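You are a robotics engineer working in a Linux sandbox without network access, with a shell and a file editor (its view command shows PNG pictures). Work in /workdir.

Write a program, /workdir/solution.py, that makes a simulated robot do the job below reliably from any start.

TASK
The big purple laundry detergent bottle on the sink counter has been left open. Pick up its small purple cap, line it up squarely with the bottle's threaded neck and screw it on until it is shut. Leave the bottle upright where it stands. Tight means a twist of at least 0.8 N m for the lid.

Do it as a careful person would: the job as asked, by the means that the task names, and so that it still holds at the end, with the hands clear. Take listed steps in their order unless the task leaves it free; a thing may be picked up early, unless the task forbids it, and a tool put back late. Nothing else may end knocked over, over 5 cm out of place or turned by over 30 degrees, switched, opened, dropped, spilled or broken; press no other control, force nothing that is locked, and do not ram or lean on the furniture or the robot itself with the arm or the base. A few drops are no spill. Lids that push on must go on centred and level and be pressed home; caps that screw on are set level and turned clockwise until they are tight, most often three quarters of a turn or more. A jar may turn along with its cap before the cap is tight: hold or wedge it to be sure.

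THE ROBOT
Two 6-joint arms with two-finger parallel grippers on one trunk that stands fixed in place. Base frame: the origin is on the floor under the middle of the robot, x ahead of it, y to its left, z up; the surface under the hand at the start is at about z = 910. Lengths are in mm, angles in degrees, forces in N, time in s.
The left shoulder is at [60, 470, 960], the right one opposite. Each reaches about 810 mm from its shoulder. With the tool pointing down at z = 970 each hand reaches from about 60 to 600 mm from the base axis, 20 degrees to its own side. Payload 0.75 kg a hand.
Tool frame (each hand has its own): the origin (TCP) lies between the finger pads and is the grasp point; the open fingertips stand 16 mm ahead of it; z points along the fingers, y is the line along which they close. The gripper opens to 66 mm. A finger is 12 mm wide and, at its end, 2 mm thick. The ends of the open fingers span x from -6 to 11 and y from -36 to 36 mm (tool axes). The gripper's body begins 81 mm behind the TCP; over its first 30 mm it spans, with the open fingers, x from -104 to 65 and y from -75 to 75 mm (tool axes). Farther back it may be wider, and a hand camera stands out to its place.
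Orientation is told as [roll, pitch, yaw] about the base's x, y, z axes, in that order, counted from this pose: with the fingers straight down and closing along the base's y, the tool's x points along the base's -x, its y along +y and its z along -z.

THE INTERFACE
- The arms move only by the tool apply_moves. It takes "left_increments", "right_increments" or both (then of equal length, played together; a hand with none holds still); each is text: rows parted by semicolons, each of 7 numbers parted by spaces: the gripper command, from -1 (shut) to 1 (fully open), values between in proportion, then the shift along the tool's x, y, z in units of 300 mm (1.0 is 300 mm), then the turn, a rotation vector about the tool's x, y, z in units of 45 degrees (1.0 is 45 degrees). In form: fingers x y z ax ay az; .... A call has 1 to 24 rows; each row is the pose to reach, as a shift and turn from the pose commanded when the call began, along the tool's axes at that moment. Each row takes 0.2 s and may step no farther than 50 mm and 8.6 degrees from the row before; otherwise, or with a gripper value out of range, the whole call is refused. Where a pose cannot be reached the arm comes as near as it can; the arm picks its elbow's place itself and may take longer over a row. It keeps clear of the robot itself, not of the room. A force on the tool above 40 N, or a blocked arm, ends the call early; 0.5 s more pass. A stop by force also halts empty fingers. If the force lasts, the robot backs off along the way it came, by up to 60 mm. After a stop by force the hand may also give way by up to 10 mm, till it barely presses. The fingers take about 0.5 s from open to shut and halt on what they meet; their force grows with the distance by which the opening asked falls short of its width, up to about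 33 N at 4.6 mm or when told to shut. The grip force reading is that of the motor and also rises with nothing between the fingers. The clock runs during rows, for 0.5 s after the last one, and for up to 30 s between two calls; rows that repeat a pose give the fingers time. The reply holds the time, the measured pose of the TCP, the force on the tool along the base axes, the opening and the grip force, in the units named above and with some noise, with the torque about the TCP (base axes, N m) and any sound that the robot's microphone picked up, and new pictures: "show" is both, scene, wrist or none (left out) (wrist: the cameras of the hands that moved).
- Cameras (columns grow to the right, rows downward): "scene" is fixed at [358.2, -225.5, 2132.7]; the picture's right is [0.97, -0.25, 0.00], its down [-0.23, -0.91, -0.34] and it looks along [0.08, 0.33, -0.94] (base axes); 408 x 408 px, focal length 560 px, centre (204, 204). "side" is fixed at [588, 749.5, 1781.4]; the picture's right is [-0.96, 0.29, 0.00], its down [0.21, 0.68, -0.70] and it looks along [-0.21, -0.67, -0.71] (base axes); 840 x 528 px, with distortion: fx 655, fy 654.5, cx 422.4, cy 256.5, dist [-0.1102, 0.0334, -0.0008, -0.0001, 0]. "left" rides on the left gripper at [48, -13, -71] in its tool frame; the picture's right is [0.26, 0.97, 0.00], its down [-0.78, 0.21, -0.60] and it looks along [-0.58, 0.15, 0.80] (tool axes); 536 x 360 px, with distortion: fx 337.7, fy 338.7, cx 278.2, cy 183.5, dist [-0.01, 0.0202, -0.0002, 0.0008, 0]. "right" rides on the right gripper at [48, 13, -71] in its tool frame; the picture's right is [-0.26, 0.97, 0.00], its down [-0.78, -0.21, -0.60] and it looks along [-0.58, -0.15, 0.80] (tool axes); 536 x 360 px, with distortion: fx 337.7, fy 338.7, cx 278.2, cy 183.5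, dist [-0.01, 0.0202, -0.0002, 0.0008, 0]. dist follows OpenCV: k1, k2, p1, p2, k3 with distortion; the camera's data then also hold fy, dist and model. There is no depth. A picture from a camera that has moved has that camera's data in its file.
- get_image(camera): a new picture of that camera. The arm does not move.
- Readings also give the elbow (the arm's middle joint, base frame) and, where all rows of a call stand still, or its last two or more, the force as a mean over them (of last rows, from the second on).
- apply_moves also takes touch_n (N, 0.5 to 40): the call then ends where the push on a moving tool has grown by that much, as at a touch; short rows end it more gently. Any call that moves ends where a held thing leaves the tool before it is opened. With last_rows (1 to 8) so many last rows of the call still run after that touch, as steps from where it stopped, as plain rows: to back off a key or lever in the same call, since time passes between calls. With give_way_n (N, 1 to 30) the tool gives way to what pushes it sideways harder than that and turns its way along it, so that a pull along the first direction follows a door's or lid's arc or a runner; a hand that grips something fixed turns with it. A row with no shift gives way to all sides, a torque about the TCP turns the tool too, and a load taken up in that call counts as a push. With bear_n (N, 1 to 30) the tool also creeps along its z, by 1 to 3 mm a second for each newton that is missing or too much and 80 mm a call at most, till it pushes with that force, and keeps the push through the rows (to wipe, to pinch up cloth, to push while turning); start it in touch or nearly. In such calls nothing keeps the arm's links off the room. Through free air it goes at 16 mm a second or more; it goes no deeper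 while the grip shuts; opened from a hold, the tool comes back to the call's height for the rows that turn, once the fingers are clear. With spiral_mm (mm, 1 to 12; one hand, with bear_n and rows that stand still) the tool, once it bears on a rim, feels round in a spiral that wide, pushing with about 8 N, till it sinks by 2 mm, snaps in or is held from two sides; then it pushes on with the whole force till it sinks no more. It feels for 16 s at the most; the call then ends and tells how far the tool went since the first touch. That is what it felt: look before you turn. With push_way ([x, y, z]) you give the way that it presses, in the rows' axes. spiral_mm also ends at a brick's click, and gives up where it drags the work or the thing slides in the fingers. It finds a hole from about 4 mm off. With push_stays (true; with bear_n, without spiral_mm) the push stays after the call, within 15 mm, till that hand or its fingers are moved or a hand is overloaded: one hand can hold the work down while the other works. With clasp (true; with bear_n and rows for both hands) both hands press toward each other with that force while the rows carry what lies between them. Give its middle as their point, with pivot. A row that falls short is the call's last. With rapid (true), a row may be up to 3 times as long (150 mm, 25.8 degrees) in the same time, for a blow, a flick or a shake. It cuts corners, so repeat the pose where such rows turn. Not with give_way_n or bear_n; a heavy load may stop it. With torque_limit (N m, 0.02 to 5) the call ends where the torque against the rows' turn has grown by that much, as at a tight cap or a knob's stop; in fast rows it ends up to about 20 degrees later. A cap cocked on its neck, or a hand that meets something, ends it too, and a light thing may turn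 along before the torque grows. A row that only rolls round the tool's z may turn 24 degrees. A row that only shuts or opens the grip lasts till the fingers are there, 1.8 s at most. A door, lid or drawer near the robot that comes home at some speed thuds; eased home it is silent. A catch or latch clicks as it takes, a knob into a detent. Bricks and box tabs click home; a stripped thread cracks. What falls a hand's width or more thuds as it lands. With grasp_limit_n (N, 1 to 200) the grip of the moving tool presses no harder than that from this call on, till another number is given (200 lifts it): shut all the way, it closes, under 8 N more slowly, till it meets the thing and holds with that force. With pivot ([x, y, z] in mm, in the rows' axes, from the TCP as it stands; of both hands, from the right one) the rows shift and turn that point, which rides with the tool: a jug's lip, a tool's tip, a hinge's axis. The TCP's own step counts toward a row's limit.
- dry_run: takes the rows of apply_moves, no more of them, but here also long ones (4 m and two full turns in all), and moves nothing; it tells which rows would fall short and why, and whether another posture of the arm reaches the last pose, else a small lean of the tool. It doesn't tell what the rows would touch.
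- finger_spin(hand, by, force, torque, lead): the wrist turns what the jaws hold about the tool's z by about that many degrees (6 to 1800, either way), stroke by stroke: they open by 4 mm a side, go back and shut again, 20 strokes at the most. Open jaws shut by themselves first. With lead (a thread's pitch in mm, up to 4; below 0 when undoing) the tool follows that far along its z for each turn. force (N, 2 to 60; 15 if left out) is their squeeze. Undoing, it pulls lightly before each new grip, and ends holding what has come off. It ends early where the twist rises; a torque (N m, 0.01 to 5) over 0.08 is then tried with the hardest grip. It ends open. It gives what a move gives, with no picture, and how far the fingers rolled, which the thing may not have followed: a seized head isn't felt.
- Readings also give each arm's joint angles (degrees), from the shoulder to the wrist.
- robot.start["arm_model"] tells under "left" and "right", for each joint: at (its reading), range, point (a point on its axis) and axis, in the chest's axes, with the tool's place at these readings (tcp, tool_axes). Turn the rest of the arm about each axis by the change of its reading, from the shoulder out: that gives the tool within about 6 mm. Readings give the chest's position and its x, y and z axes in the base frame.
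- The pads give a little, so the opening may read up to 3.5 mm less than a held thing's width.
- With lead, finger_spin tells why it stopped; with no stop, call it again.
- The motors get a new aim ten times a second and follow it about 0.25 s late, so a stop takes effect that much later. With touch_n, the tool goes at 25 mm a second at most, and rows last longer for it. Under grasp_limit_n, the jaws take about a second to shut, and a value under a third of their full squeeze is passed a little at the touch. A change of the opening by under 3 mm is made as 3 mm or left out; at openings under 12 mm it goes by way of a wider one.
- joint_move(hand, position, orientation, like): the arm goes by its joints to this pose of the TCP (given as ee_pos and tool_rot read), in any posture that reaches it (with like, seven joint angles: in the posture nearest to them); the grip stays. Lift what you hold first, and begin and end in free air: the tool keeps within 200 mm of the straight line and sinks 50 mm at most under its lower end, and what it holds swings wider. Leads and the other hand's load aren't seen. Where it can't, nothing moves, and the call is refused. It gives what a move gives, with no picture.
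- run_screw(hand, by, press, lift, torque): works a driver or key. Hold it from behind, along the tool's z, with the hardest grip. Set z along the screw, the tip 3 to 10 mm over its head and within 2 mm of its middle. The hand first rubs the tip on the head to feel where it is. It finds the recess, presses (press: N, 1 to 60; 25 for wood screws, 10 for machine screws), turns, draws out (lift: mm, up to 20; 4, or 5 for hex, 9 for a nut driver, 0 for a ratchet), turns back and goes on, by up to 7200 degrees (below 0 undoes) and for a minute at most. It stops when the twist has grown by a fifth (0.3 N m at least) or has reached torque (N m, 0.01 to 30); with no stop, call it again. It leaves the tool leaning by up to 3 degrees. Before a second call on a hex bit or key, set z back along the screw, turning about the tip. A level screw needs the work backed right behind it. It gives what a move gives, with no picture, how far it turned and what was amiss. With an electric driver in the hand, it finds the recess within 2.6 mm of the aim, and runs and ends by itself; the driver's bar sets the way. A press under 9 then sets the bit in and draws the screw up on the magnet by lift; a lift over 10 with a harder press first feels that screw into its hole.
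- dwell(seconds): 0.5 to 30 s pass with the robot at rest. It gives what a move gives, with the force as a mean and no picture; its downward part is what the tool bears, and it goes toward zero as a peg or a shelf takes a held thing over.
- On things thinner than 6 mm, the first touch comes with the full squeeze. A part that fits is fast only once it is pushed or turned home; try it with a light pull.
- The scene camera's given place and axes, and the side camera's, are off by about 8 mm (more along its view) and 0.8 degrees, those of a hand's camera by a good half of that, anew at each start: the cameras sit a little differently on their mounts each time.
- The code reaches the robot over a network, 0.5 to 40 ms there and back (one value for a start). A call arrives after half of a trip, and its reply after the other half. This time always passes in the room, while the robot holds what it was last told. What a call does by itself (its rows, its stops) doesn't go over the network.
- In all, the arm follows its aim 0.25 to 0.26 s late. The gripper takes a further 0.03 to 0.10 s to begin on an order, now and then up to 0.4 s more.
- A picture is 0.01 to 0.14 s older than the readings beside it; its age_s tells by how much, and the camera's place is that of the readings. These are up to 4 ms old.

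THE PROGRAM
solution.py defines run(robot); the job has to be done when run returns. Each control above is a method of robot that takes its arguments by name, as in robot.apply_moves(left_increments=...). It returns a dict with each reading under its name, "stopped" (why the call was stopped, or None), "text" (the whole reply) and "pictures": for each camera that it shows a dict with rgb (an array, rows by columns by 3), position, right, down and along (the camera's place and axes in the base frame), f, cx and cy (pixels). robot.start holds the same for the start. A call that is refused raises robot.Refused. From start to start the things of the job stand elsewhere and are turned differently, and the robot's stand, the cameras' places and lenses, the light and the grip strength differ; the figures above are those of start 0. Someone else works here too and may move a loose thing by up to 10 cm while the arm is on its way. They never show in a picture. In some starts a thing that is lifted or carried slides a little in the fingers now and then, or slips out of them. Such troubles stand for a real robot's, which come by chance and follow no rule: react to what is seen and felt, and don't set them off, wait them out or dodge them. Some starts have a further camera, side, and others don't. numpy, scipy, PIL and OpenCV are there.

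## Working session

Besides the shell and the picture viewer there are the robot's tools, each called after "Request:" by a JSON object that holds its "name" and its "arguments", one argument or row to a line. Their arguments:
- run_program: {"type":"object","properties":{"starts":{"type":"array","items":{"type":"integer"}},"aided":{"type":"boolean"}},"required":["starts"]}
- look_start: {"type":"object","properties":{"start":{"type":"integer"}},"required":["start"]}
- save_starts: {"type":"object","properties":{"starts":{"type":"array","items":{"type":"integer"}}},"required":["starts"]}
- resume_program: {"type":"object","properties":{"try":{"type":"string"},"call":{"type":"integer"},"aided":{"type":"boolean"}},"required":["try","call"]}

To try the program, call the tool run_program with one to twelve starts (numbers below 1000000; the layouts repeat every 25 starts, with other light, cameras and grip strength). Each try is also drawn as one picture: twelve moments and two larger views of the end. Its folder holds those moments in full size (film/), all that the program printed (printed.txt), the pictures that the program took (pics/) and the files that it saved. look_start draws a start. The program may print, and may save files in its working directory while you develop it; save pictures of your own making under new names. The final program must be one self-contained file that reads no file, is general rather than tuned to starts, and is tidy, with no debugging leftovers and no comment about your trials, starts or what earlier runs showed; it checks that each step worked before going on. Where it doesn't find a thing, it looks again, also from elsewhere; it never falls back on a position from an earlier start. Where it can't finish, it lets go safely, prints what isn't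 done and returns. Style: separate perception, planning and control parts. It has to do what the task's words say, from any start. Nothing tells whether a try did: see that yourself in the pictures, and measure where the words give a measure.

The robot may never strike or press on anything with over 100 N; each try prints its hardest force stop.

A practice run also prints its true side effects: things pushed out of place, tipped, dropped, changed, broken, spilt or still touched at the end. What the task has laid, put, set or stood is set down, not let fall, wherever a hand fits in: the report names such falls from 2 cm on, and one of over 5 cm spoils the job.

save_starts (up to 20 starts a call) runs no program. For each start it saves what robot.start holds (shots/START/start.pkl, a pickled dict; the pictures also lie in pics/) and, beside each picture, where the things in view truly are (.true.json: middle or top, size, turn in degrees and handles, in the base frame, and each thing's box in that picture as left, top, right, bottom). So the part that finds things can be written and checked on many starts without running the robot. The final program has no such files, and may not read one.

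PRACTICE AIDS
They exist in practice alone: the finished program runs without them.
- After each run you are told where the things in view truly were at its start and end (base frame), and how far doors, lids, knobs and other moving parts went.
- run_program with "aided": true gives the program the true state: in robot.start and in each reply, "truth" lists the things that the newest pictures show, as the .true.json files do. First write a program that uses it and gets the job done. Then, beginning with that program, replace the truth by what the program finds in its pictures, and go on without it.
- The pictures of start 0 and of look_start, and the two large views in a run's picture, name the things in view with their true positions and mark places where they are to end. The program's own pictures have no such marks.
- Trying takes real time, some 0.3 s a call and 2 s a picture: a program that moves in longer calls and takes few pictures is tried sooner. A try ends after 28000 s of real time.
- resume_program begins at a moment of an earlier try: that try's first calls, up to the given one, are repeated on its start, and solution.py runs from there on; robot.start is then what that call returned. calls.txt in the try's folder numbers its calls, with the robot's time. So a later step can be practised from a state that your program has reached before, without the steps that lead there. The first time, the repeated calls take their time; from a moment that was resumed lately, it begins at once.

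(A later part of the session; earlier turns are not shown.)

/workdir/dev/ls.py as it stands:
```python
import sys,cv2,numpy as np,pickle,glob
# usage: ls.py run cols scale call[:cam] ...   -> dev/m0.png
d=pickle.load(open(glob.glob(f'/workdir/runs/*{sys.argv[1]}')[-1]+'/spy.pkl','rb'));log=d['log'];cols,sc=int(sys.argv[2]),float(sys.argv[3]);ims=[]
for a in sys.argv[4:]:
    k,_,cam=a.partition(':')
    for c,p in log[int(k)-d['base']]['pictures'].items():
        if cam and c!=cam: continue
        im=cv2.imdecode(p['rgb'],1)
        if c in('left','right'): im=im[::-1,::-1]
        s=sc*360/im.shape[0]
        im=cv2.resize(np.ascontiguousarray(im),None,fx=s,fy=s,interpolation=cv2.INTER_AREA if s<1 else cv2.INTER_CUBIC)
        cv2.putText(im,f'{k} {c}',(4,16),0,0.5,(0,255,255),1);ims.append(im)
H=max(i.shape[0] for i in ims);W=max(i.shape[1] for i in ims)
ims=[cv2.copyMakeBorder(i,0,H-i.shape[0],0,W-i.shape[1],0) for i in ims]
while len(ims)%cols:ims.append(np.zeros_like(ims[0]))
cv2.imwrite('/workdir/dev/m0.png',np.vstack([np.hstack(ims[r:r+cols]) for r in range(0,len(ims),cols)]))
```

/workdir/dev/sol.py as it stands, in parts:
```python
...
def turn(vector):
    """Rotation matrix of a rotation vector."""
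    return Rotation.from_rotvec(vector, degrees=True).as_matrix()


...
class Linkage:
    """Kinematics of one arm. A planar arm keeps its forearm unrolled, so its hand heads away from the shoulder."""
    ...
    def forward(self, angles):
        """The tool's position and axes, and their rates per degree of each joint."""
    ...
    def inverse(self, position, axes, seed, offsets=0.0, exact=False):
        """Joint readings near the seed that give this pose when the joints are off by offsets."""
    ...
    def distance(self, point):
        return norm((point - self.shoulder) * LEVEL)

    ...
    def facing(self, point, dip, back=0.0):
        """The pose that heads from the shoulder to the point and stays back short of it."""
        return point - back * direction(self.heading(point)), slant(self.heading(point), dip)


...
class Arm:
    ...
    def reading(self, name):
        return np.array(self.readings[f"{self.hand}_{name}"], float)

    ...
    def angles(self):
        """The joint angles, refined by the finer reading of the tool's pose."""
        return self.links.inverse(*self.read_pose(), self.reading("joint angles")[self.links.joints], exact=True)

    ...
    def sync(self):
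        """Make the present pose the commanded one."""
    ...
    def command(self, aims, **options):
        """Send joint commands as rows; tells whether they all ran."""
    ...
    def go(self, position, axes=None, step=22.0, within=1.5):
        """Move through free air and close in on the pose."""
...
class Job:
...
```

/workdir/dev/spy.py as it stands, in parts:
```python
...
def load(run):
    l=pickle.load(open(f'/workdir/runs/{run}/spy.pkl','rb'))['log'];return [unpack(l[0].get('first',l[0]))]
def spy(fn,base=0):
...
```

```bash
cd /workdir; ls -la --time-style=full-iso runs/022_start0 runs/022_start4 | cut -c1-120; tail -1 runs/022_start0/out.txt; tail -1 runs/022_start4/out.txt
cat > dev/lagfit.py <<'E'
import sys,pickle,numpy as np
sys.path.insert(0,'/workdir/dev')
import sol,spy
from scipy.spatial.transform import Rotation
np.set_printoptions(precision=2,suppress=True,linewidth=200)
def chain(run,hand):
    log=pickle.load(open(f'/workdir/runs/{run}/spy.pkl','rb'))['log'];L=sol.Linkage(log[0],hand,False)
    def pose(r): return np.array(r[hand+'_ee_pos']),Rotation.from_euler('xyz',r[hand+'_tool_rot'],degrees=True).as_matrix()@sol.FINGERS_DOWN
    def ang(r): return L.inverse(*pose(r),np.array(r[hand+'_joint angles'])[L.joints],exact=True)
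    P=pose(log[0]);aim=q=ang(log[0]);out=[]
    for n,r in enumerate(log[1:],1):
        name,kw=r['call']
        if hand+'_ee_pos' not in r: continue
        q1=ang(r)
        if name=='joint_move' and kw['hand']==hand:
            P=np.array(kw['position']),Rotation.from_euler('xyz',kw['orientation'],degrees=True).as_matrix()@sol.FINGERS_DOWN;aim=L.inverse(*P,q1,exact=True)
        elif hand+'_increments' in kw:
            rows=np.array([[float(x) for x in s.split()] for s in kw[hand+'_increments'].split(';')]);aims=[aim]
            for w in rows: aims.append(L.inverse(P[0]+P[1]@w[1:4]*300,P[1]@sol.turn(w[4:]*45),aims[-1],exact=True))
            P=P[0]+P[1]@w[1:4]*300,P[1]@sol.turn(w[4:]*45);aim=aims[-1]
            p,a,_=L.forward(q1)
            out.append(dict(n=n,aims=np.array(aims),q0=q,q1=q1,rad=L.distance(p-L.hand*a[:,2]),t=r['t']))
            if r['stopped']: P=pose(r);aim=q1
        q=q1
    return out
if __name__=='__main__':
    for o in chain(sys.argv[1],sys.argv[2]):
        if int(sys.argv[3])<=o['n']<=int(sys.argv[4]): print(o['n'],len(o['aims'])-1,'daim',o['aims'][-1]-o['aims'][0],'dq',o['q1']-o['q0'],'lag',o['aims'][-1]-o['q1'])
E
python3 dev/lagfit.py 022_start0 left 32 88
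```

```text
runs/022_start0:
total 3404
drwxr-xr-x  4 agent agent    4096 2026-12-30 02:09:10.970652051 +0000 .
drwxr-xr-x 32 agent agent    4096 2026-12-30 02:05:00.410641483 +0000 ..
-rw-r--r--  1 agent agent    2006 1970-01-01 00:00:00.000000000 +0000 calls.txt
drwxr-xr-x  2 agent agent    4096 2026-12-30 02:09:10.954652051 +0000 film
-rw-r--r--  1 agent agent 1152407 1970-01-01 00:00:00.000000000 +0000 film.png
-rw-r--r--  1 agent agent   19088 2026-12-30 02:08:44.290650926 +0000 out.txt
drwxr-xr-x  2 agent agent    4096 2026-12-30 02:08:44.096962677 +0000 pics
-rw-r--r--  1 agent agent      48 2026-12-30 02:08:44.290650926 +0000 printed.txt
-rw-r--r--  1 agent agent      81 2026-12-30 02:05:00.249413209 +0000 solution.py
-rw-r--r--  1 agent agent 2277753 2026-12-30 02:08:44.294650926 +0000 spy.pkl

runs/022_start4:
total 6572
drwxr-xr-x  4 agent agent    4096 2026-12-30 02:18:20.106675213 +0000 .
drwxr-xr-x 32 agent agent    4096 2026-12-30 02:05:00.410641483 +0000 ..
-rw-r--r--  1 agent agent    7161 1970-01-01 00:00:00.000000000 +0000 calls.txt
drwxr-xr-x  2 agent agent    4096 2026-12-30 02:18:20.078675212 +0000 film
-rw-r--r--  1 agent agent 1173445 1970-01-01 00:00:00.000000000 +0000 film.png
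-rw-r--r--  1 agent agent   53480 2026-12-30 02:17:53.410674087 +0000 out.txt
drwxr-xr-x  2 agent agent    4096 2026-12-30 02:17:40.625973872 +0000 pics
-rw-r--r--  1 agent agent       0 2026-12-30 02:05:00.698304440 +0000 printed.txt
-rw-r--r--  1 agent agent      81 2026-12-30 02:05:00.414661187 +0000 solution.py
-rw-r--r--  1 agent agent 5460519 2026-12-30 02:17:53.422674088 +0000 spy.pkl
== end 91 real 223s
== end 307 real 772s
32 19 daim [ 45.23  33.09 -29.52   0.93  -5.66  -0.34] dq [ 45.29  32.37 -29.2    0.47  -5.79   0.44] lag [ 0.44 -0.23 -0.57 -0.19 -0.07  0.11]
37 1 daim [-0.  0. -0.  0.  0. -0.] dq [ 0.01  0.02 -0.02 -0.01  0.    0.01] lag [ 0.3  -0.32 -0.34 -0.03 -0.21 -0.08]
38 12 daim [-1.61 11.43 -8.75  0.   -7.58 -0.42] dq [-1.05 11.22 -8.33 -0.1  -7.18 -0.18] lag [-0.26 -0.1  -0.77  0.07 -0.61 -0.31]
39 3 daim [-0.35  0.17 -0.2   0.   -0.22 -0.42] dq [-0.44  0.06 -0.09 -0.3  -0.56 -0.35] lag [-0.17  0.01 -0.88  0.37 -0.27 -0.37]
40 3 daim [ 0.7   0.11 -0.11 -0.23  0.53 -0.  ] dq [ 0.49  0.2  -0.05  0.04  0.05  0.02] lag [ 0.05 -0.07 -0.94  0.1   0.21 -0.39]
41 3 daim [-0.61 -3.06 -0.    0.28  0.29 -0.  ] dq [-0.81 -0.71 -0.25  1.29  0.49 -1.1 ] lag [ 0.25 -2.41 -0.69 -0.91  0.01  0.71]
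42 3 daim [ 0.21  2.97  0.9  -0.75 -0.48  1.2 ] dq [ 0.24  1.54 -0.25 -1.45  0.17  1.7 ] lag [ 0.23 -0.98  0.46 -0.21 -0.65  0.21]
43 1 daim [ 0.  0. -0. -0.  0.  0.] dq [ 0.01  0.02 -0.05 -0.01  0.03  0.01] lag [ 0.22 -1.01  0.52 -0.2  -0.68  0.2 ]
44 6 daim [ 0.14  4.18 -6.07 -0.04 -4.43 -1.59] dq [ 0.38  3.67 -5.27 -0.23 -4.61 -1.71] lag [-0.02 -0.5  -0.28 -0.   -0.49  0.32]
45 3 daim [0.03 0.54 1.4  0.91 0.66 0.59] dq [-0.    0.8   0.36  1.41  0.48  0.17] lag [ 0.01 -0.76  0.76 -0.5  -0.32  0.74]
46 3 daim [-0.24 -2.05  0.3  -0.21 -0.51  0.53] dq [-0.04 -0.08  0.7  -0.93 -0.06  1.52] lag [-0.2  -2.74  0.35  0.23 -0.76 -0.25]
47 3 daim [-0.21 -0.18 -1.04 -0.29 -0.27 -0.42] dq [-0.12 -0.4   0.04 -0.03 -0.72 -0.62] lag [-0.29 -2.51 -0.73 -0.03 -0.31 -0.04]
48 1 daim [-0.  0. -0.  0.  0. -0.] dq [-0.01 -0.05  0.06  0.01 -0.11 -0.02] lag [-0.28 -2.46 -0.79 -0.04 -0.2  -0.03]
49 6 daim [ -0.1    8.68 -10.89   0.3    4.07  -0.16] dq [ -0.15   6.46 -10.69   0.47   4.43  -1.42] lag [-0.24 -0.25 -1.   -0.21 -0.57  1.23]
50 3 daim [ 0.27  0.56 -0.27  0.    0.   -0.2 ] dq [ 0.06  0.22 -0.3  -0.26 -0.03  0.14] lag [-0.03  0.09 -0.97  0.05 -0.53  0.89]
51 3 daim [ 0.    0.34 -0.    0.   -0.22  1.13] dq [ 0.04  0.51 -0.48 -0.19 -0.22  0.63] lag [-0.07 -0.08 -0.49  0.24 -0.53  1.39]
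52 3 daim [-0.22 -2.75  1.35 -0.18 -0.    0.5 ] dq [ 0.04 -0.12  0.82  0.14 -0.11  0.89] lag [-0.32 -2.71  0.05 -0.08 -0.41  1.  ]
53 3 daim [-0.09 -0.05 -1.32  0.    0.   -0.16] dq [ 0.05 -0.04 -0.06 -0.46  0.    0.11] lag [-0.46 -2.73 -1.21  0.38 -0.41  0.73]
54 1 daim [-0.  0. -0.  0.  0. -0.] dq [-0.14  0.05 -0.23 -0.04  0.37 -1.11] lag [-0.32 -2.78 -0.98  0.42 -0.79  1.84]
58 10 daim [  1.2  -25.72  24.38   0.12  11.72  -0.49] dq [  1.35 -26.37  24.25  -0.3   11.04   0.04] lag [-0.27 -1.79 -0.34  0.45 -0.03 -0.44]
62 13 daim [-28.06 -16.76  19.72   1.11   1.83  -1.86] dq [-28.44 -16.92  19.15   1.77   1.95  -2.72] lag [ 0.04 -1.61  0.41 -0.14 -0.44  0.32]
63 1 daim [-0.  0.  0.  0.  0. -0.] dq [-0.01  0.02 -0.06  0.    0.13 -0.  ] lag [ 0.05 -1.63  0.47 -0.14 -0.58  0.33]
64 6 daim [  0.41  10.53  -3.69  -0.97 -10.88   2.34] dq [  0.32   8.99  -2.44  -0.86 -11.24   2.31] lag [ 0.13 -0.09 -0.79 -0.24 -0.22  0.36]
65 1 daim [ 0.  0. -0. -0.  0.  0.] dq [ 0.01  0.03 -0.07 -0.01  0.04  0.01] lag [ 0.12 -0.13 -0.71 -0.23 -0.26  0.35]
66 6 daim [ -0.31   0.03  11.66  -0.84 -27.63  -0.57] dq [ -0.24   0.07  10.61  -0.03 -26.95  -1.28] lag [ 0.05 -0.17  0.34 -1.05 -0.94  1.05]
67 7 daim [ 0.31  8.38 -9.58 -0.77 -0.82 -0.  ] dq [ 0.32  8.12 -8.08 -2.15 -1.54  1.36] lag [ 0.04  0.1  -1.16  0.33 -0.21 -0.32]
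68 3 daim [-0.    0.29 -0.38  0.92  0.49  0.7 ] dq [-0.02  0.44 -0.81  1.66  0.42  0.08] lag [ 0.06 -0.04 -0.73 -0.41 -0.14  0.3 ]
69 3 daim [-0.   -2.41  1.5   0.46  0.31 -0.75] dq [ 0.14 -0.26  0.74 -1.84  0.26  1.24] lag [-0.08 -2.2   0.03  1.89 -0.09 -1.69]
70 3 daim [ 0.08  2.27 -1.07 -0.74  0.   -1.99] dq [ 0.03  0.13 -0.92  1.06  0.73 -3.57] lag [-0.03 -0.06 -0.12  0.08 -0.82 -0.11]
71 3 daim [-0.16  0.    0.76  0.49 -0.07  1.37] dq [-0.   -0.02  0.64 -0.55 -0.53  2.17] lag [-0.18 -0.03 -0.    1.12 -0.36 -0.91]
72 1 daim [ 0.  0. -0. -0.  0.  0.] dq [ 0.01  0.01 -0.01 -0.05  0.    0.05] lag [-0.2  -0.04  0.01  1.17 -0.36 -0.96]
74 3 daim [-0.12 -2.45  2.24  0.13 -5.86  1.01] dq [ 0.01 -0.16  1.68 -1.81 -5.17  3.14] lag [-0.33 -2.32  0.54  3.11 -1.04 -3.09]
75 3 daim [-0.14 -0.14  0.55 -0.77 -0.68  0.79] dq [-0.03 -0.33  0.89  1.19 -0.98 -1.06] lag [-0.44 -2.13  0.2   1.16 -0.74 -1.23]
76 3 daim [-0.11  2.27 -0.66 -0.01  0.95 -1.1 ] dq [-0.5   0.2   0.    2.61  0.36 -3.68] lag [-0.05 -0.06 -0.47 -1.46 -0.15  1.34]
77 3 daim [ 0.48 -0.   -0.35  1.98 -0.   -1.86] dq [ 0.18  0.12 -0.42  1.11  0.31 -1.09] lag [ 0.25 -0.18 -0.39 -0.59 -0.47  0.57]
78 3 daim [ 0.2  -2.07  0.67 -3.68 -0.65  3.64] dq [ 0.51  0.01  0.08 -5.38 -0.29  5.36] lag [-0.06 -2.26  0.2   1.12 -0.82 -1.14]
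79 1 daim [ 0. -0.  0. -0. -0.  0.] dq [ 0.02 -0.01 -0.05 -0.11  0.06  0.11] lag [-0.08 -2.25  0.24  1.22 -0.88 -1.24]
81 3 daim [-0.33 -0.34  0.61  1.16 -0.95  1.31] dq [-0.17 -0.35  0.46  1.68 -1.03  0.82] lag [-0.25 -2.23  0.41  0.74 -0.84 -0.79]
82 3 daim [-0.2   0.    0.21 -0.05  0.   -2.11] dq [-0.08  0.02  0.03 -1.58 -0.25 -0.66] lag [-0.38 -2.25  0.59  2.27 -0.59 -2.24]
83 3 daim [-0.12 -0.    0.18 -0.38  0.67 -1.46] dq [-0.42  0.03  0.41  2.08  0.01 -3.74] lag [-0.08 -2.28  0.35 -0.19  0.08  0.04]
84 3 daim [ 0.32  0.   -0.98  1.54  0.23  1.11] dq [ 0.2  -0.04 -0.24  0.25  0.39  2.02] lag [ 0.03 -2.24 -0.38  1.1  -0.08 -0.87]
85 1 daim [-0.  0.  0.  0. -0. -0.] dq [ 0.06 -0.02 -0.07 -0.92  0.09  0.94] lag [-0.03 -2.21 -0.31  2.02 -0.18 -1.81]
87 11 daim [-0.    2.34  3.76 -5.31 -4.12  4.31] dq [ 0.08  0.33  3.58 -5.65 -4.22  4.8 ] lag [-0.13 -0.14 -0.18  2.53  0.   -2.46]
88 13 daim [ -0.02   0.88   4.95 -10.26  -5.87   9.87] dq [ 0.07  0.26  3.97 -9.36 -5.55  9.24] lag [-0.23  0.48  0.81  1.62 -0.31 -1.83]
```

```bash
cd /workdir; python3 dev/ls.py 022_start0 2 1.3 36 43 48 63
```

```text
(no output)
```

View /workdir/dev/m0.png

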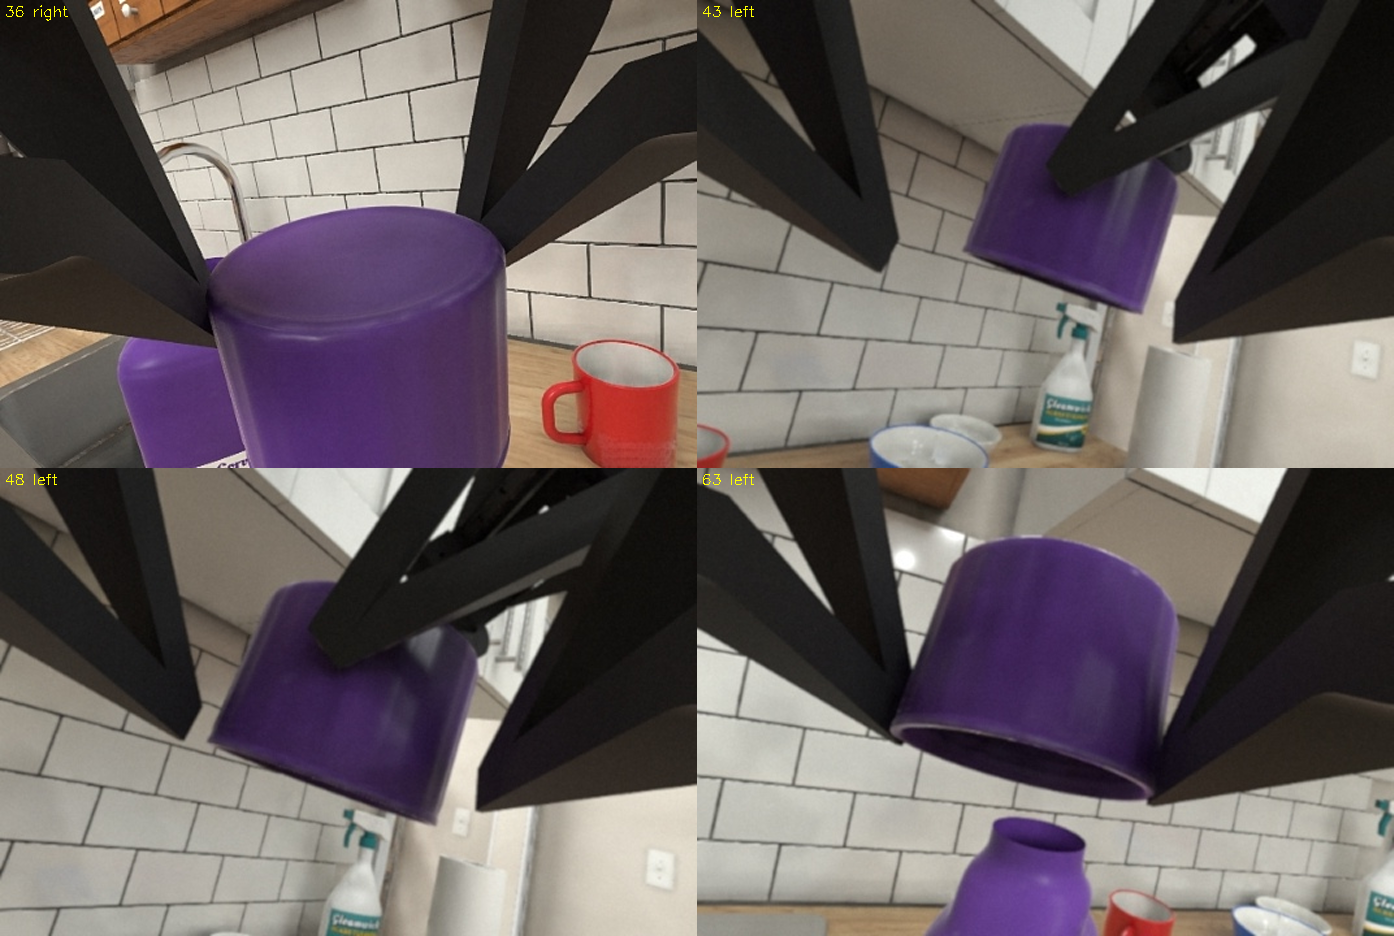

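```bash
cd /workdir
cat > solution.py <<'E'
import sys
sys.path.insert(0,'/workdir/dev')
import spy,sol,numpy as np,pickle
def f(R):
    j=sol.Job(R);a=j.left;a.links.planar=True;a.sync();D=[]
    a.go(*a.links.facing(np.array([540,190,1300.]),15),within=8)
    def cmd(aim,n,tag,hold=2):
        s=a.aim.copy();q0=a.angles();a.command([s+(aim-s)*k/n for k in range(1,n+1)]+[aim]*hold)
        D.append(dict(tag=tag,a0=s,a1=aim.copy(),q0=q0,q1=a.angles(),n=n,F=a.reading('force'),T=a.reading('torque'),J=a.reading('joint angles')))
    base=a.aim.copy()
    for jn,step,cnt in((1,0.4,11),(2,0.25,9),(4,0.15,8),(0,0.1,8)):
        for sgn in(-1,1):
            for k in range(cnt): cmd(a.aim+sgn*step*np.eye(6)[jn],1,f'j{jn}',1)
    rng=np.random.default_rng(0)
    for n in(1,6):
        for k in range(25):
            cmd(base+rng.uniform(-1,1,6)*[0.8,0.6,1.5,0,1.2,0.5]+[0,rng.choice([-2.6,0.3]),0,0,0,0],n,f'r{n}')
    pickle.dump(D,open('D.pkl','wb'))
run=spy.spy(f)
E
python3 - <<'E'
import sys,json,glob,numpy as np
sys.path.insert(0,'/workdir/dev')
import sol,pickle,lib
for s in range(25):
    f=glob.glob(f'/workdir/shots/{s}/pics/*scene.true.json')[0];T=json.load(open(f));T=T if isinstance(T,list) else T['things']
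    d={t['name']:t for t in T};b=np.array(d['laundry detergent']['centre']);c=np.array(d['lid']['centre'])
    print(s,b[:2],c[:2],'L-bottle %.0f R-cap %.0f'%(np.hypot(b[0]-60,b[1]-470),np.hypot(c[0]-60,c[1]+470)),end=' | ' if s%2==0 else '\n')
E
```

```text
Traceback (most recent call last):
  File "<stdin>", line 6, in <module>
KeyError: 'lid'
```

Request:
{"name": "run_program", "arguments": {
  "starts": [0],
  "aided": true
}}

```text
start 0: the program ran to its end; ended at 154 s after 124 calls; force stops 0; side effects: none; picture: runs/023_start0/film.png
truly, at the start (base frame, mm): laundry detergent middle [541.0, 192.0, 1051.0], turned -33.0 degrees; dish cloth middle [530.0, -640.0, 911.0], its own corners [[709.0, -767.0, 911.0], [660.0, -471.0, 911.0], [359.0, -515.0, 911.0], [411.0, -814.0, 911.0]], 100% lying open; dinner plate middle [510.0, -250.0, 920.0], turned 90.0 degrees
truly, at the end (base frame, mm): laundry detergent middle [541.0, 192.0, 1051.0], turned -33.0 degrees; dish cloth middle [530.0, -640.0, 911.0], its own corners [[709.0, -767.0, 911.0], [660.0, -471.0, 911.0], [359.0, -515.0, 911.0], [411.0, -814.0, 911.0]], 100% lying open; dinner plate middle [510.0, -250.0, 920.0], turned 90.0 degrees; candles drawer middle [846.0, 315.0, 1500.0], slid to 0.0 (shut 0.0, open 95.0); sponge middle [450.0, 20.0, 926.0]; lid middle [570.0, -50.0, 930.0], turned 90.0 degrees
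truly, parts that move: candles drawer slides from 0 (shut) to 95 (open) mm: 0 at the start, 0 to 0 on the way, 0 at the end
```

```bash
cd /workdir; python3 - <<'E'
import pickle,numpy as np
np.set_printoptions(precision=2,suppress=True,linewidth=200)
D=pickle.load(open('runs/023_start0/D.pkl','rb'))
for jn in (1,2,4,0):
    d=[x for x in D if x['tag']==f'j{jn}']
    print(jn,'dq ',np.array([x['q1'][jn]-x['q0'][jn] for x in d]));print('  lag',np.array([x['a1'][jn]-x['q1'][jn] for x in d]))
for t in('r1','r6'):
    d=[x for x in D if x['tag']==t]
    for jn in(0,1,2,4,5):
        dq=np.array([x['q1'][jn]-x['q0'][jn] for x in d]);lag=np.array([x['a1'][jn]-x['q1'][jn] for x in d]);o=np.argsort(dq)
        print(t,jn,' '.join(f'{a:.2f}:{b:.2f}' for a,b in zip(dq[o],lag[o])))
E
```

```text
1 dq  [ 0.12  0.03 -0.02 -0.01 -0.02 -0.17 -0.42 -0.26 -0.37 -0.61 -0.34  0.01 -0.03  0.01  0.   -0.01  0.11  0.41  0.75  0.24  0.33  0.56]
  lag [-0.37 -0.8  -1.18 -1.57 -1.95 -2.18 -2.17 -2.31 -2.33 -2.12 -2.18 -1.79 -1.36 -0.97 -0.57 -0.16  0.13  0.11 -0.24 -0.08 -0.01 -0.16]
2 dq  [-0.16 -0.19 -0.05  0.08 -0.25 -0.18 -0.73 -0.34  0.07 -0.07  0.04  0.24  0.66  0.17 -0.07  0.01  0.16  0.87]
  lag [-0.35 -0.41 -0.61 -0.93 -0.94 -1.01 -0.53 -0.44 -0.76 -0.44 -0.24 -0.23 -0.63 -0.55 -0.24 -0.    0.09 -0.52]
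4 dq  [ 0.    0.05  0.04 -0.39  0.01  0.   -0.45  0.01  0.   -0.02 -0.04  0.    0.12  0.59  0.   -0.08]
  lag [-0.21 -0.4  -0.59 -0.35 -0.51 -0.66 -0.36 -0.52 -0.37 -0.2  -0.01  0.14  0.17 -0.27 -0.12  0.1 ]
0 dq  [-0.02 -0.13 -0.07 -0.01 -0.05 -0.16 -0.15  0.01 -0.01  0.02  0.29  0.03  0.06  0.26  0.05 -0.01]
  lag [ 0.03  0.06  0.03 -0.06 -0.11 -0.05  0.   -0.11 -0.    0.08 -0.11 -0.04  0.   -0.16 -0.11  0.  ]
r1 0 -0.90:-0.31 -0.79:-0.20 -0.79:-0.44 -0.50:0.06 -0.47:-0.23 -0.46:0.11 -0.38:-0.14 -0.35:-0.41 -0.33:-0.55 -0.31:-0.14 -0.11:-0.06 -0.07:0.06 -0.06:0.09 0.06:-0.22 0.17:0.08 0.24:-0.11 0.24:-0.12 0.25:-0.03 0.39:0.40 0.46:-0.03 0.54:0.06 0.56:0.34 0.83:0.32 1.14:-0.06 1.41:-0.00
r1 1 -2.16:-2.09 -1.55:-2.36 -1.43:-2.18 -1.08:-2.10 -1.08:-2.04 -1.05:-2.63 -0.84:-2.54 -0.67:-2.16 -0.27:-2.32 -0.08:-2.23 -0.04:-0.22 -0.03:-1.07 -0.02:-2.32 0.02:-0.89 0.04:-1.04 0.05:-0.72 0.11:-0.51 0.20:-0.06 0.42:-0.31 0.79:-0.19 0.93:-0.19 1.13:-0.37 1.30:-0.37 1.41:-0.34 2.23:-0.46
r1 2 -1.69:-0.11 -1.56:0.02 -1.41:-0.07 -1.00:-1.20 -0.86:-0.38 -0.79:-1.12 -0.54:0.24 -0.45:-0.44 -0.39:0.15 -0.36:-0.62 -0.32:-1.02 -0.23:-0.26 -0.13:-0.27 -0.12:0.26 -0.11:-0.04 0.06:0.61 0.15:-0.48 0.24:-0.07 0.49:-0.08 0.71:-0.34 1.11:0.05 1.22:0.29 2.20:-0.01 2.24:0.37 2.48:-0.09
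r1 4 -1.68:-0.14 -1.65:-0.64 -1.12:-0.40 -1.04:-1.03 -0.99:-0.58 -0.79:-0.42 -0.29:-0.74 -0.07:-0.47 -0.06:-0.38 0.05:-0.24 0.16:-0.13 0.17:0.41 0.23:-0.26 0.24:0.18 0.26:0.40 0.31:-0.25 0.33:0.51 0.35:-0.23 0.45:-0.34 0.54:-0.50 0.73:-0.23 0.74:-0.45 0.96:-0.34 0.99:-0.51 1.01:-0.42
r1 5 -0.74:0.35 -0.68:0.08 -0.52:-0.30 -0.52:0.39 -0.35:-0.55 -0.29:0.37 -0.23:-0.08 -0.21:-0.23 -0.21:0.42 -0.20:-0.69 -0.08:0.65 -0.05:0.15 -0.03:-0.09 0.03:0.44 0.03:-0.12 0.06:0.05 0.06:0.02 0.12:0.67 0.20:-1.19 0.29:-0.24 0.43:-0.33 0.47:0.10 0.50:0.41 0.75:-0.56 1.10:0.07
r6 0 -0.79:-0.08 -0.71:-0.08 -0.66:-0.25 -0.66:0.10 -0.61:0.16 -0.58:-0.17 -0.57:-0.17 -0.30:0.06 -0.24:-0.12 -0.11:-0.22 0.01:-0.06 0.02:-0.13 0.04:-0.04 0.09:0.09 0.12:0.04 0.12:0.01 0.14:-0.01 0.14:0.23 0.15:0.18 0.17:0.02 0.38:0.15 0.73:-0.04 0.73:0.13 0.91:0.06 1.29:0.03
r6 1 -1.94:-2.15 -1.13:-2.21 -0.94:-2.35 -0.83:-1.98 -0.82:-2.48 -0.55:-2.32 -0.48:-2.28 -0.13:-1.82 -0.12:-1.59 -0.11:-1.42 -0.07:-1.27 -0.06:-1.82 0.01:-1.50 0.01:-2.24 0.04:-1.36 0.05:-1.30 0.06:-0.55 0.09:-0.68 0.11:-0.40 0.75:0.05 0.75:-0.21 1.26:-0.05 1.33:-0.32 1.58:-0.18 2.07:-0.25
r6 2 -1.82:0.13 -1.73:-0.96 -1.37:-0.25 -1.15:-0.56 -1.06:-0.20 -1.00:-0.42 -0.85:-0.38 -0.67:-0.20 -0.63:-0.94 -0.54:-0.30 -0.08:-0.49 -0.03:-0.30 0.03:-0.43 0.05:-0.20 0.05:-0.39 0.35:0.22 0.43:-0.09 0.53:0.02 0.60:-0.20 0.79:-0.50 1.16:-0.34 1.20:0.61 1.23:-0.21 1.67:-0.17 1.93:0.05
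r6 4 -1.41:-0.27 -1.38:-1.19 -0.82:-0.72 -0.74:-0.56 -0.74:-0.12 -0.74:-0.61 -0.54:-1.09 -0.48:-0.81 -0.48:-0.43 -0.24:-0.78 -0.11:-0.38 -0.00:-0.67 0.04:-0.01 0.07:-0.24 0.09:-0.56 0.27:0.12 0.44:-0.19 0.47:-0.08 0.64:-0.15 0.65:0.04 0.72:-0.18 0.84:-0.21 0.93:-0.00 1.07:-0.00 1.23:-0.41
r6 5 -1.53:0.73 -1.22:0.37 -0.99:0.38 -0.82:-0.17 -0.78:0.55 -0.54:0.40 -0.51:-0.00 -0.48:-0.08 -0.38:0.13 -0.26:0.27 -0.09:-0.24 -0.07:-0.12 0.00:0.15 0.07:-0.45 0.29:-0.14 0.29:0.49 0.44:-0.20 0.47:-0.53 0.49:-0.39 0.86:-0.20 0.97:-0.64 0.99:0.35 1.11:-0.43 1.14:0.08 1.15:-0.71
```

```bash
cd /workdir; python3 - <<'E'
import pickle,numpy as np,sys
sys.path.insert(0,'dev');import sol,spy
np.set_printoptions(precision=2,suppress=True,linewidth=200)
D=pickle.load(open('runs/023_start0/D.pkl','rb'));L=sol.Linkage(spy.load('023_start0')[0],'left',False)
tau=[];lag=[]
for x in D:
    J=L.forward(x['q1'])[2];Jp=np.degrees(J[:3])/1000
    tau.append(-(Jp.T@x['F']+J[3:].T@x['T']));lag.append(x['a1']-x['q1'])
tau=np.array(tau);lag=np.array(lag)
for j in range(6):
    p=np.polyfit(lag[:,j],tau[:,j],1);print(j,p,'resid deg',np.std(tau[:,j]-np.polyval(p,lag[:,j]))/abs(p[0]),'lag sd',lag[:,j].std(),'tau range',tau[:,j].min(),tau[:,j].max())
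for jn in (1,2,4,0):
    i=[k for k,x in enumerate(D) if x['tag']==f'j{jn}']
    print(jn,'lag',lag[i,jn]);print('  tau',tau[i,jn])
print(D[-1]['J'])
for t in('r1','r6'):
    i=np.array([k for k,x in enumerate(D) if x['tag']==t])
    for jn in(0,1,2,4):
        dq=np.array([D[k]['q1'][jn]-D[k]['q0'][jn] for k in i]);o=np.argsort(dq)
        print(t,jn,' '.join(f'{a:.2f}:{b:.2f}' for a,b in zip(dq[o],tau[i[o],jn])))
E
```

```text
0 [1.16 0.01] resid deg 0.49321562183032874 lag sd 0.14988286962160696 tau range -1.338030000979732 1.3196799202609177
1 [1.6  1.07] resid deg 0.9034414672630328 lag sd 0.7744706163960182 tau range -4.586071785471259 3.6814338624436376
2 [3.4  0.29] resid deg 0.7353037239934038 lag sd 0.31077358370154373 tau range -5.402620477608659 4.9226110078061565
3 [0.04 0.01] resid deg 2.1976447922351876 lag sd 0.43134701133710746 tau range -0.25538444334830296 0.21608513100778298
4 [ 0.7  -0.16] resid deg 2.186794678176765 lag sd 0.2894194204604305 tau range -3.0086576258080315 2.9541241875987927
5 [ 0.04 -0.01] resid deg 1.3260374773980075 lag sd 0.3978424951687345 tau range -0.12715832512491326 0.1659672693736164
1 lag [-0.37 -0.8  -1.18 -1.57 -1.95 -2.18 -2.17 -2.31 -2.33 -2.12 -2.18 -1.79 -1.36 -0.97 -0.57 -0.16  0.13  0.11 -0.24 -0.08 -0.01 -0.16]
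  tau [ 0.09 -1.11 -2.09 -3.69 -3.1  -2.05 -1.61 -3.03 -4.59 -3.41 -2.48  0.77 -0.3   0.56 -0.57  1.43  2.54  2.79  1.14  2.23  1.82  1.11]
2 lag [-0.35 -0.41 -0.61 -0.93 -0.94 -1.01 -0.53 -0.44 -0.76 -0.44 -0.24 -0.23 -0.63 -0.55 -0.24 -0.    0.09 -0.52]
  tau [-2.32 -5.4  -2.86 -4.49 -4.37 -4.21 -4.21 -4.67 -3.82  1.67 -1.46  2.9   3.13  2.8  -1.06  0.56  0.17  3.4 ]
4 lag [-0.21 -0.4  -0.59 -0.35 -0.51 -0.66 -0.36 -0.52 -0.37 -0.2  -0.01  0.14  0.17 -0.27 -0.12  0.1 ]
  tau [-0.95 -2.64 -2.01 -0.34 -1.19 -0.83 -0.   -0.84 -0.9   0.52  0.36  1.24  1.2  -1.33  0.2   0.48]
0 lag [ 0.03  0.06  0.03 -0.06 -0.11 -0.05  0.   -0.11 -0.    0.08 -0.11 -0.04  0.   -0.16 -0.11  0.  ]
  tau [-0.73 -0.2  -1.24  0.34 -0.71 -0.94  0.08 -0.11  0.54  0.94  0.63  0.49  0.94  0.35 -0.67 -0.18]
[30.9  4.   0.  67.1 -0.7 32.8  0.5]
r1 0 -0.90:0.59 -0.79:-0.25 -0.79:0.11 -0.50:-0.55 -0.47:-1.10 -0.46:-1.04 -0.38:-0.42 -0.35:-0.40 -0.33:-0.98 -0.31:-0.57 -0.11:-1.34 -0.07:0.01 -0.06:-0.47 0.06:-0.35 0.17:0.49 0.24:0.47 0.24:0.39 0.25:0.19 0.39:0.15 0.46:-0.34 0.54:0.94 0.56:0.91 0.83:0.76 1.14:0.18 1.41:0.45
r1 1 -2.16:-0.66 -1.55:-4.06 -1.43:-4.05 -1.08:-3.94 -1.08:-0.74 -1.05:-4.48 -0.84:-3.53 -0.67:-0.91 -0.27:-3.75 -0.08:-1.86 -0.04:0.89 -0.03:-2.23 -0.02:0.11 0.02:1.45 0.04:1.21 0.05:-1.60 0.11:2.92 0.20:3.68 0.42:2.44 0.79:-1.64 0.93:-1.80 1.13:-1.21 1.30:-1.15 1.41:-1.45 2.23:1.87
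r1 2 -1.69:-4.97 -1.56:-4.86 -1.41:-3.94 -1.00:-3.17 -0.86:-4.59 -0.79:-2.04 -0.54:0.72 -0.45:-2.21 -0.39:-3.16 -0.36:-5.26 -0.32:-4.98 -0.23:-2.75 -0.13:1.10 -0.12:1.74 -0.11:-1.62 0.06:3.92 0.15:-2.14 0.24:4.00 0.49:-0.10 0.71:3.76 1.11:3.92 1.22:3.15 2.20:1.64 2.24:2.72 2.48:3.34
r1 4 -1.68:-1.84 -1.65:0.94 -1.12:0.35 -1.04:-1.11 -0.99:0.91 -0.79:1.20 -0.29:0.56 -0.07:2.86 -0.06:-0.34 0.05:-2.81 0.16:2.91 0.17:2.95 0.23:-0.28 0.24:-0.04 0.26:-0.27 0.31:-0.46 0.33:-2.76 0.35:2.86 0.45:-2.85 0.54:1.95 0.73:-2.96 0.74:-0.82 0.96:-2.10 0.99:-2.82 1.01:-0.21
r6 0 -0.79:-0.93 -0.71:-0.85 -0.66:-0.43 -0.66:-0.27 -0.61:-0.32 -0.58:-0.17 -0.57:-0.36 -0.30:-0.62 -0.24:-0.66 -0.11:-0.87 0.01:-0.43 0.02:0.12 0.04:0.61 0.09:-0.80 0.12:-0.82 0.12:-0.66 0.14:0.38 0.14:0.89 0.15:-0.12 0.17:1.01 0.38:0.18 0.73:1.19 0.73:0.52 0.91:0.35 1.29:0.36
r6 1 -1.94:-3.82 -1.13:-1.72 -0.94:-3.14 -0.83:0.15 -0.82:-4.14 -0.55:0.18 -0.48:-2.47 -0.13:-1.16 -0.12:-1.28 -0.11:-0.60 -0.07:-0.55 -0.06:0.58 0.01:-2.94 0.01:-3.88 0.04:-2.11 0.05:-1.39 0.06:-1.52 0.09:-1.45 0.11:0.09 0.75:-1.18 0.75:2.87 1.26:2.67 1.33:0.15 1.58:-1.05 2.07:1.72
r6 2 -1.82:-3.69 -1.73:-4.69 -1.37:-3.71 -1.15:-4.71 -1.06:-2.64 -1.00:-2.93 -0.85:-1.71 -0.67:-1.86 -0.63:-3.29 -0.54:-4.32 -0.08:-1.68 -0.03:1.01 0.03:-0.54 0.05:-2.72 0.05:0.64 0.35:4.49 0.43:-1.99 0.53:1.03 0.60:-0.41 0.79:4.56 1.16:1.48 1.20:3.88 1.23:1.52 1.67:1.38 1.93:2.52
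r6 4 -1.41:0.19 -1.38:-1.92 -0.82:-0.92 -0.74:-2.72 -0.74:1.32 -0.74:-0.68 -0.54:2.23 -0.48:-1.18 -0.48:0.89 -0.24:0.81 -0.11:-0.22 -0.00:2.76 0.04:2.88 0.07:-2.91 0.09:-1.25 0.27:-2.74 0.44:-1.14 0.47:1.07 0.64:1.41 0.65:1.14 0.72:-0.71 0.84:-1.62 0.93:-1.83 1.07:-1.83 1.23:-0.02
```

```bash
cd /workdir; python3 - <<'E'
import pickle,numpy as np,sys
sys.path.insert(0,'dev');import sol,spy,lagfit
np.set_printoptions(precision=2,suppress=True,linewidth=200)
D=pickle.load(open('runs/023_start0/D.pkl','rb'))
d=[x for x in D if x['tag'][0]=='r']
q=np.array([x['q1'] for x in d]);a=np.array([x['a1'] for x in d]);dq=q-np.array([x['q0'] for x in d])
for j in(0,1,2,4):
    P=np.geomspace(0.15,3,600);s=np.array([abs(np.exp(2j*np.pi*q[:,j]/p).mean()) for p in P]);k=np.argsort(-s)[:1];print(j,P[k],s[k])
    o=np.argsort(a[:,j]);print('  a',a[o,j]-a[:,j].mean());print('  lag',(a-q)[o,j])
lag=a-q
print(np.corrcoef(np.c_[lag,np.sign(dq)].T)[:6])
E
```

```text
0 [3.] [0.64]
  a [-0.83 -0.8  -0.8  -0.79 -0.76 -0.74 -0.69 -0.66 -0.64 -0.62 -0.61 -0.48 -0.43 -0.42 -0.37 -0.27 -0.21 -0.16 -0.14 -0.07 -0.04 -0.04 -0.03  0.01  0.07  0.08  0.1   0.16  0.18  0.23  0.23  0.23  0.24
  0.28  0.31  0.32  0.33  0.36  0.44  0.48  0.54  0.56  0.58  0.62  0.67  0.68  0.7   0.71  0.72  0.75]
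  lag [-0.41 -0.14 -0.23 -0.44 -0.2  -0.06 -0.08 -0.25  0.1  -0.17 -0.55  0.11  0.08 -0.31  0.16 -0.14 -0.13  0.23  0.09 -0.17  0.06 -0.12 -0.08 -0.22 -0.01  0.15  0.06 -0.11 -0.03  0.09  0.4   0.04  0.06
 -0.04  0.06 -0.12  0.06  0.01  0.18  0.13  0.02  0.32 -0.22 -0.06 -0.06  0.34  0.03 -0.03 -0.04 -0.  ]
1 [1.77] [0.32]
  a [-2.   -1.99 -1.92 -1.92 -1.84 -1.69 -1.69 -1.66 -1.59 -1.56 -1.52 -1.44 -1.43 -1.41 -1.4  -1.39 -1.22 -1.2  -1.18 -1.15 -1.14 -1.11 -1.06 -1.03 -1.    0.83  0.84  0.9   1.06  1.07  1.12  1.15  1.26
  1.31  1.31  1.33  1.35  1.48  1.52  1.57  1.63  1.69  1.73  1.8   1.81  1.81  1.97  1.98  1.98  2.  ]
  lag [-2.32 -2.24 -2.16 -2.09 -2.15 -1.82 -2.21 -1.82 -2.54 -2.28 -2.63 -2.36 -2.18 -2.32 -2.48 -2.23 -2.32 -2.1  -1.5  -2.35 -1.36 -1.98 -2.04 -1.27 -1.59 -1.42 -0.22 -0.89 -1.3  -0.31 -0.06 -0.72 -1.07
 -1.04  0.05 -0.32 -0.55 -0.51 -0.18 -0.19 -0.68 -0.37 -0.4  -0.05 -0.21 -0.37 -0.19 -0.25 -0.34 -0.46]
2 [0.19] [0.26]
  a [-1.67 -1.62 -1.55 -1.47 -1.46 -1.43 -1.42 -1.14 -1.14 -1.08 -1.07 -0.74 -0.74 -0.7  -0.66 -0.56 -0.34 -0.25 -0.23 -0.23 -0.22 -0.17 -0.09  0.04  0.06  0.08  0.09  0.1   0.34  0.39  0.46  0.47  0.6
  0.65  0.72  0.76  0.84  0.92  0.92  0.96  0.99  1.06  1.07  1.11  1.13  1.14  1.16  1.28  1.32  1.32]
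  lag [-0.96  0.02 -0.07 -0.07 -0.42 -1.2  -0.62 -1.12  0.13 -0.56 -0.04 -0.25 -0.44 -0.27  0.26 -0.11 -0.26 -0.21 -0.38 -0.5  -0.2  -1.02 -0.2  -0.38 -0.49 -0.43 -0.39 -0.94 -0.34  0.24 -0.17 -0.3   0.15
  0.02 -0.3  -0.48  0.22 -0.08  0.05 -0.09 -0.09  0.29 -0.2  -0.2   0.61  0.37 -0.01  0.05  0.61 -0.34]
4 [3.] [0.51]
  a [-1.26 -1.17 -1.12 -1.06 -1.06 -1.02 -0.97 -0.86 -0.83 -0.61 -0.58 -0.49 -0.46 -0.4  -0.36 -0.33 -0.32 -0.25 -0.24 -0.19 -0.1  -0.05 -0.04 -0.    0.03  0.12  0.14  0.15  0.18  0.21  0.22  0.25  0.38
  0.43  0.44  0.47  0.48  0.57  0.62  0.65  0.68  0.7   0.77  0.79  0.8   0.8   0.86  0.97  1.03  1.04]
  lag [-0.64 -1.03 -1.19 -0.72 -0.81 -0.4  -0.42 -0.27 -1.09 -0.14 -0.26 -0.67 -0.58 -0.78 -0.23 -0.61 -0.56 -0.43 -0.47 -0.74 -0.24 -0.12 -0.34 -0.45  0.4  -0.38 -0.08 -0.51 -0.01  0.41  0.51 -0.56 -0.42
 -0.19 -0.38 -0.   -0.13 -0.15 -0.23 -0.24 -0.34 -0.5   0.12 -0.18 -0.   -0.21 -0.25  0.04  0.18 -0.41]
[[ 1.   -0.14  0.19 -0.57 -0.15  0.65  0.47 -0.03  0.03  0.12 -0.09  0.02]
 [-0.14  1.   -0.1   0.03  0.2  -0.08  0.03  0.8   0.04  0.08  0.14  0.08]
 [ 0.19 -0.1   1.   -0.14 -0.53  0.13  0.19  0.02  0.38 -0.06 -0.21  0.07]
 [-0.57  0.03 -0.14  1.    0.12 -0.95  0.19 -0.09  0.15 -0.5  -0.04  0.35]
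 [-0.15  0.2  -0.53  0.12  1.   -0.1  -0.02 -0.05  0.17 -0.03  0.62 -0.04]
 [ 0.65 -0.08  0.13 -0.95 -0.1   1.   -0.08  0.   -0.16  0.44  0.   -0.29]]
```

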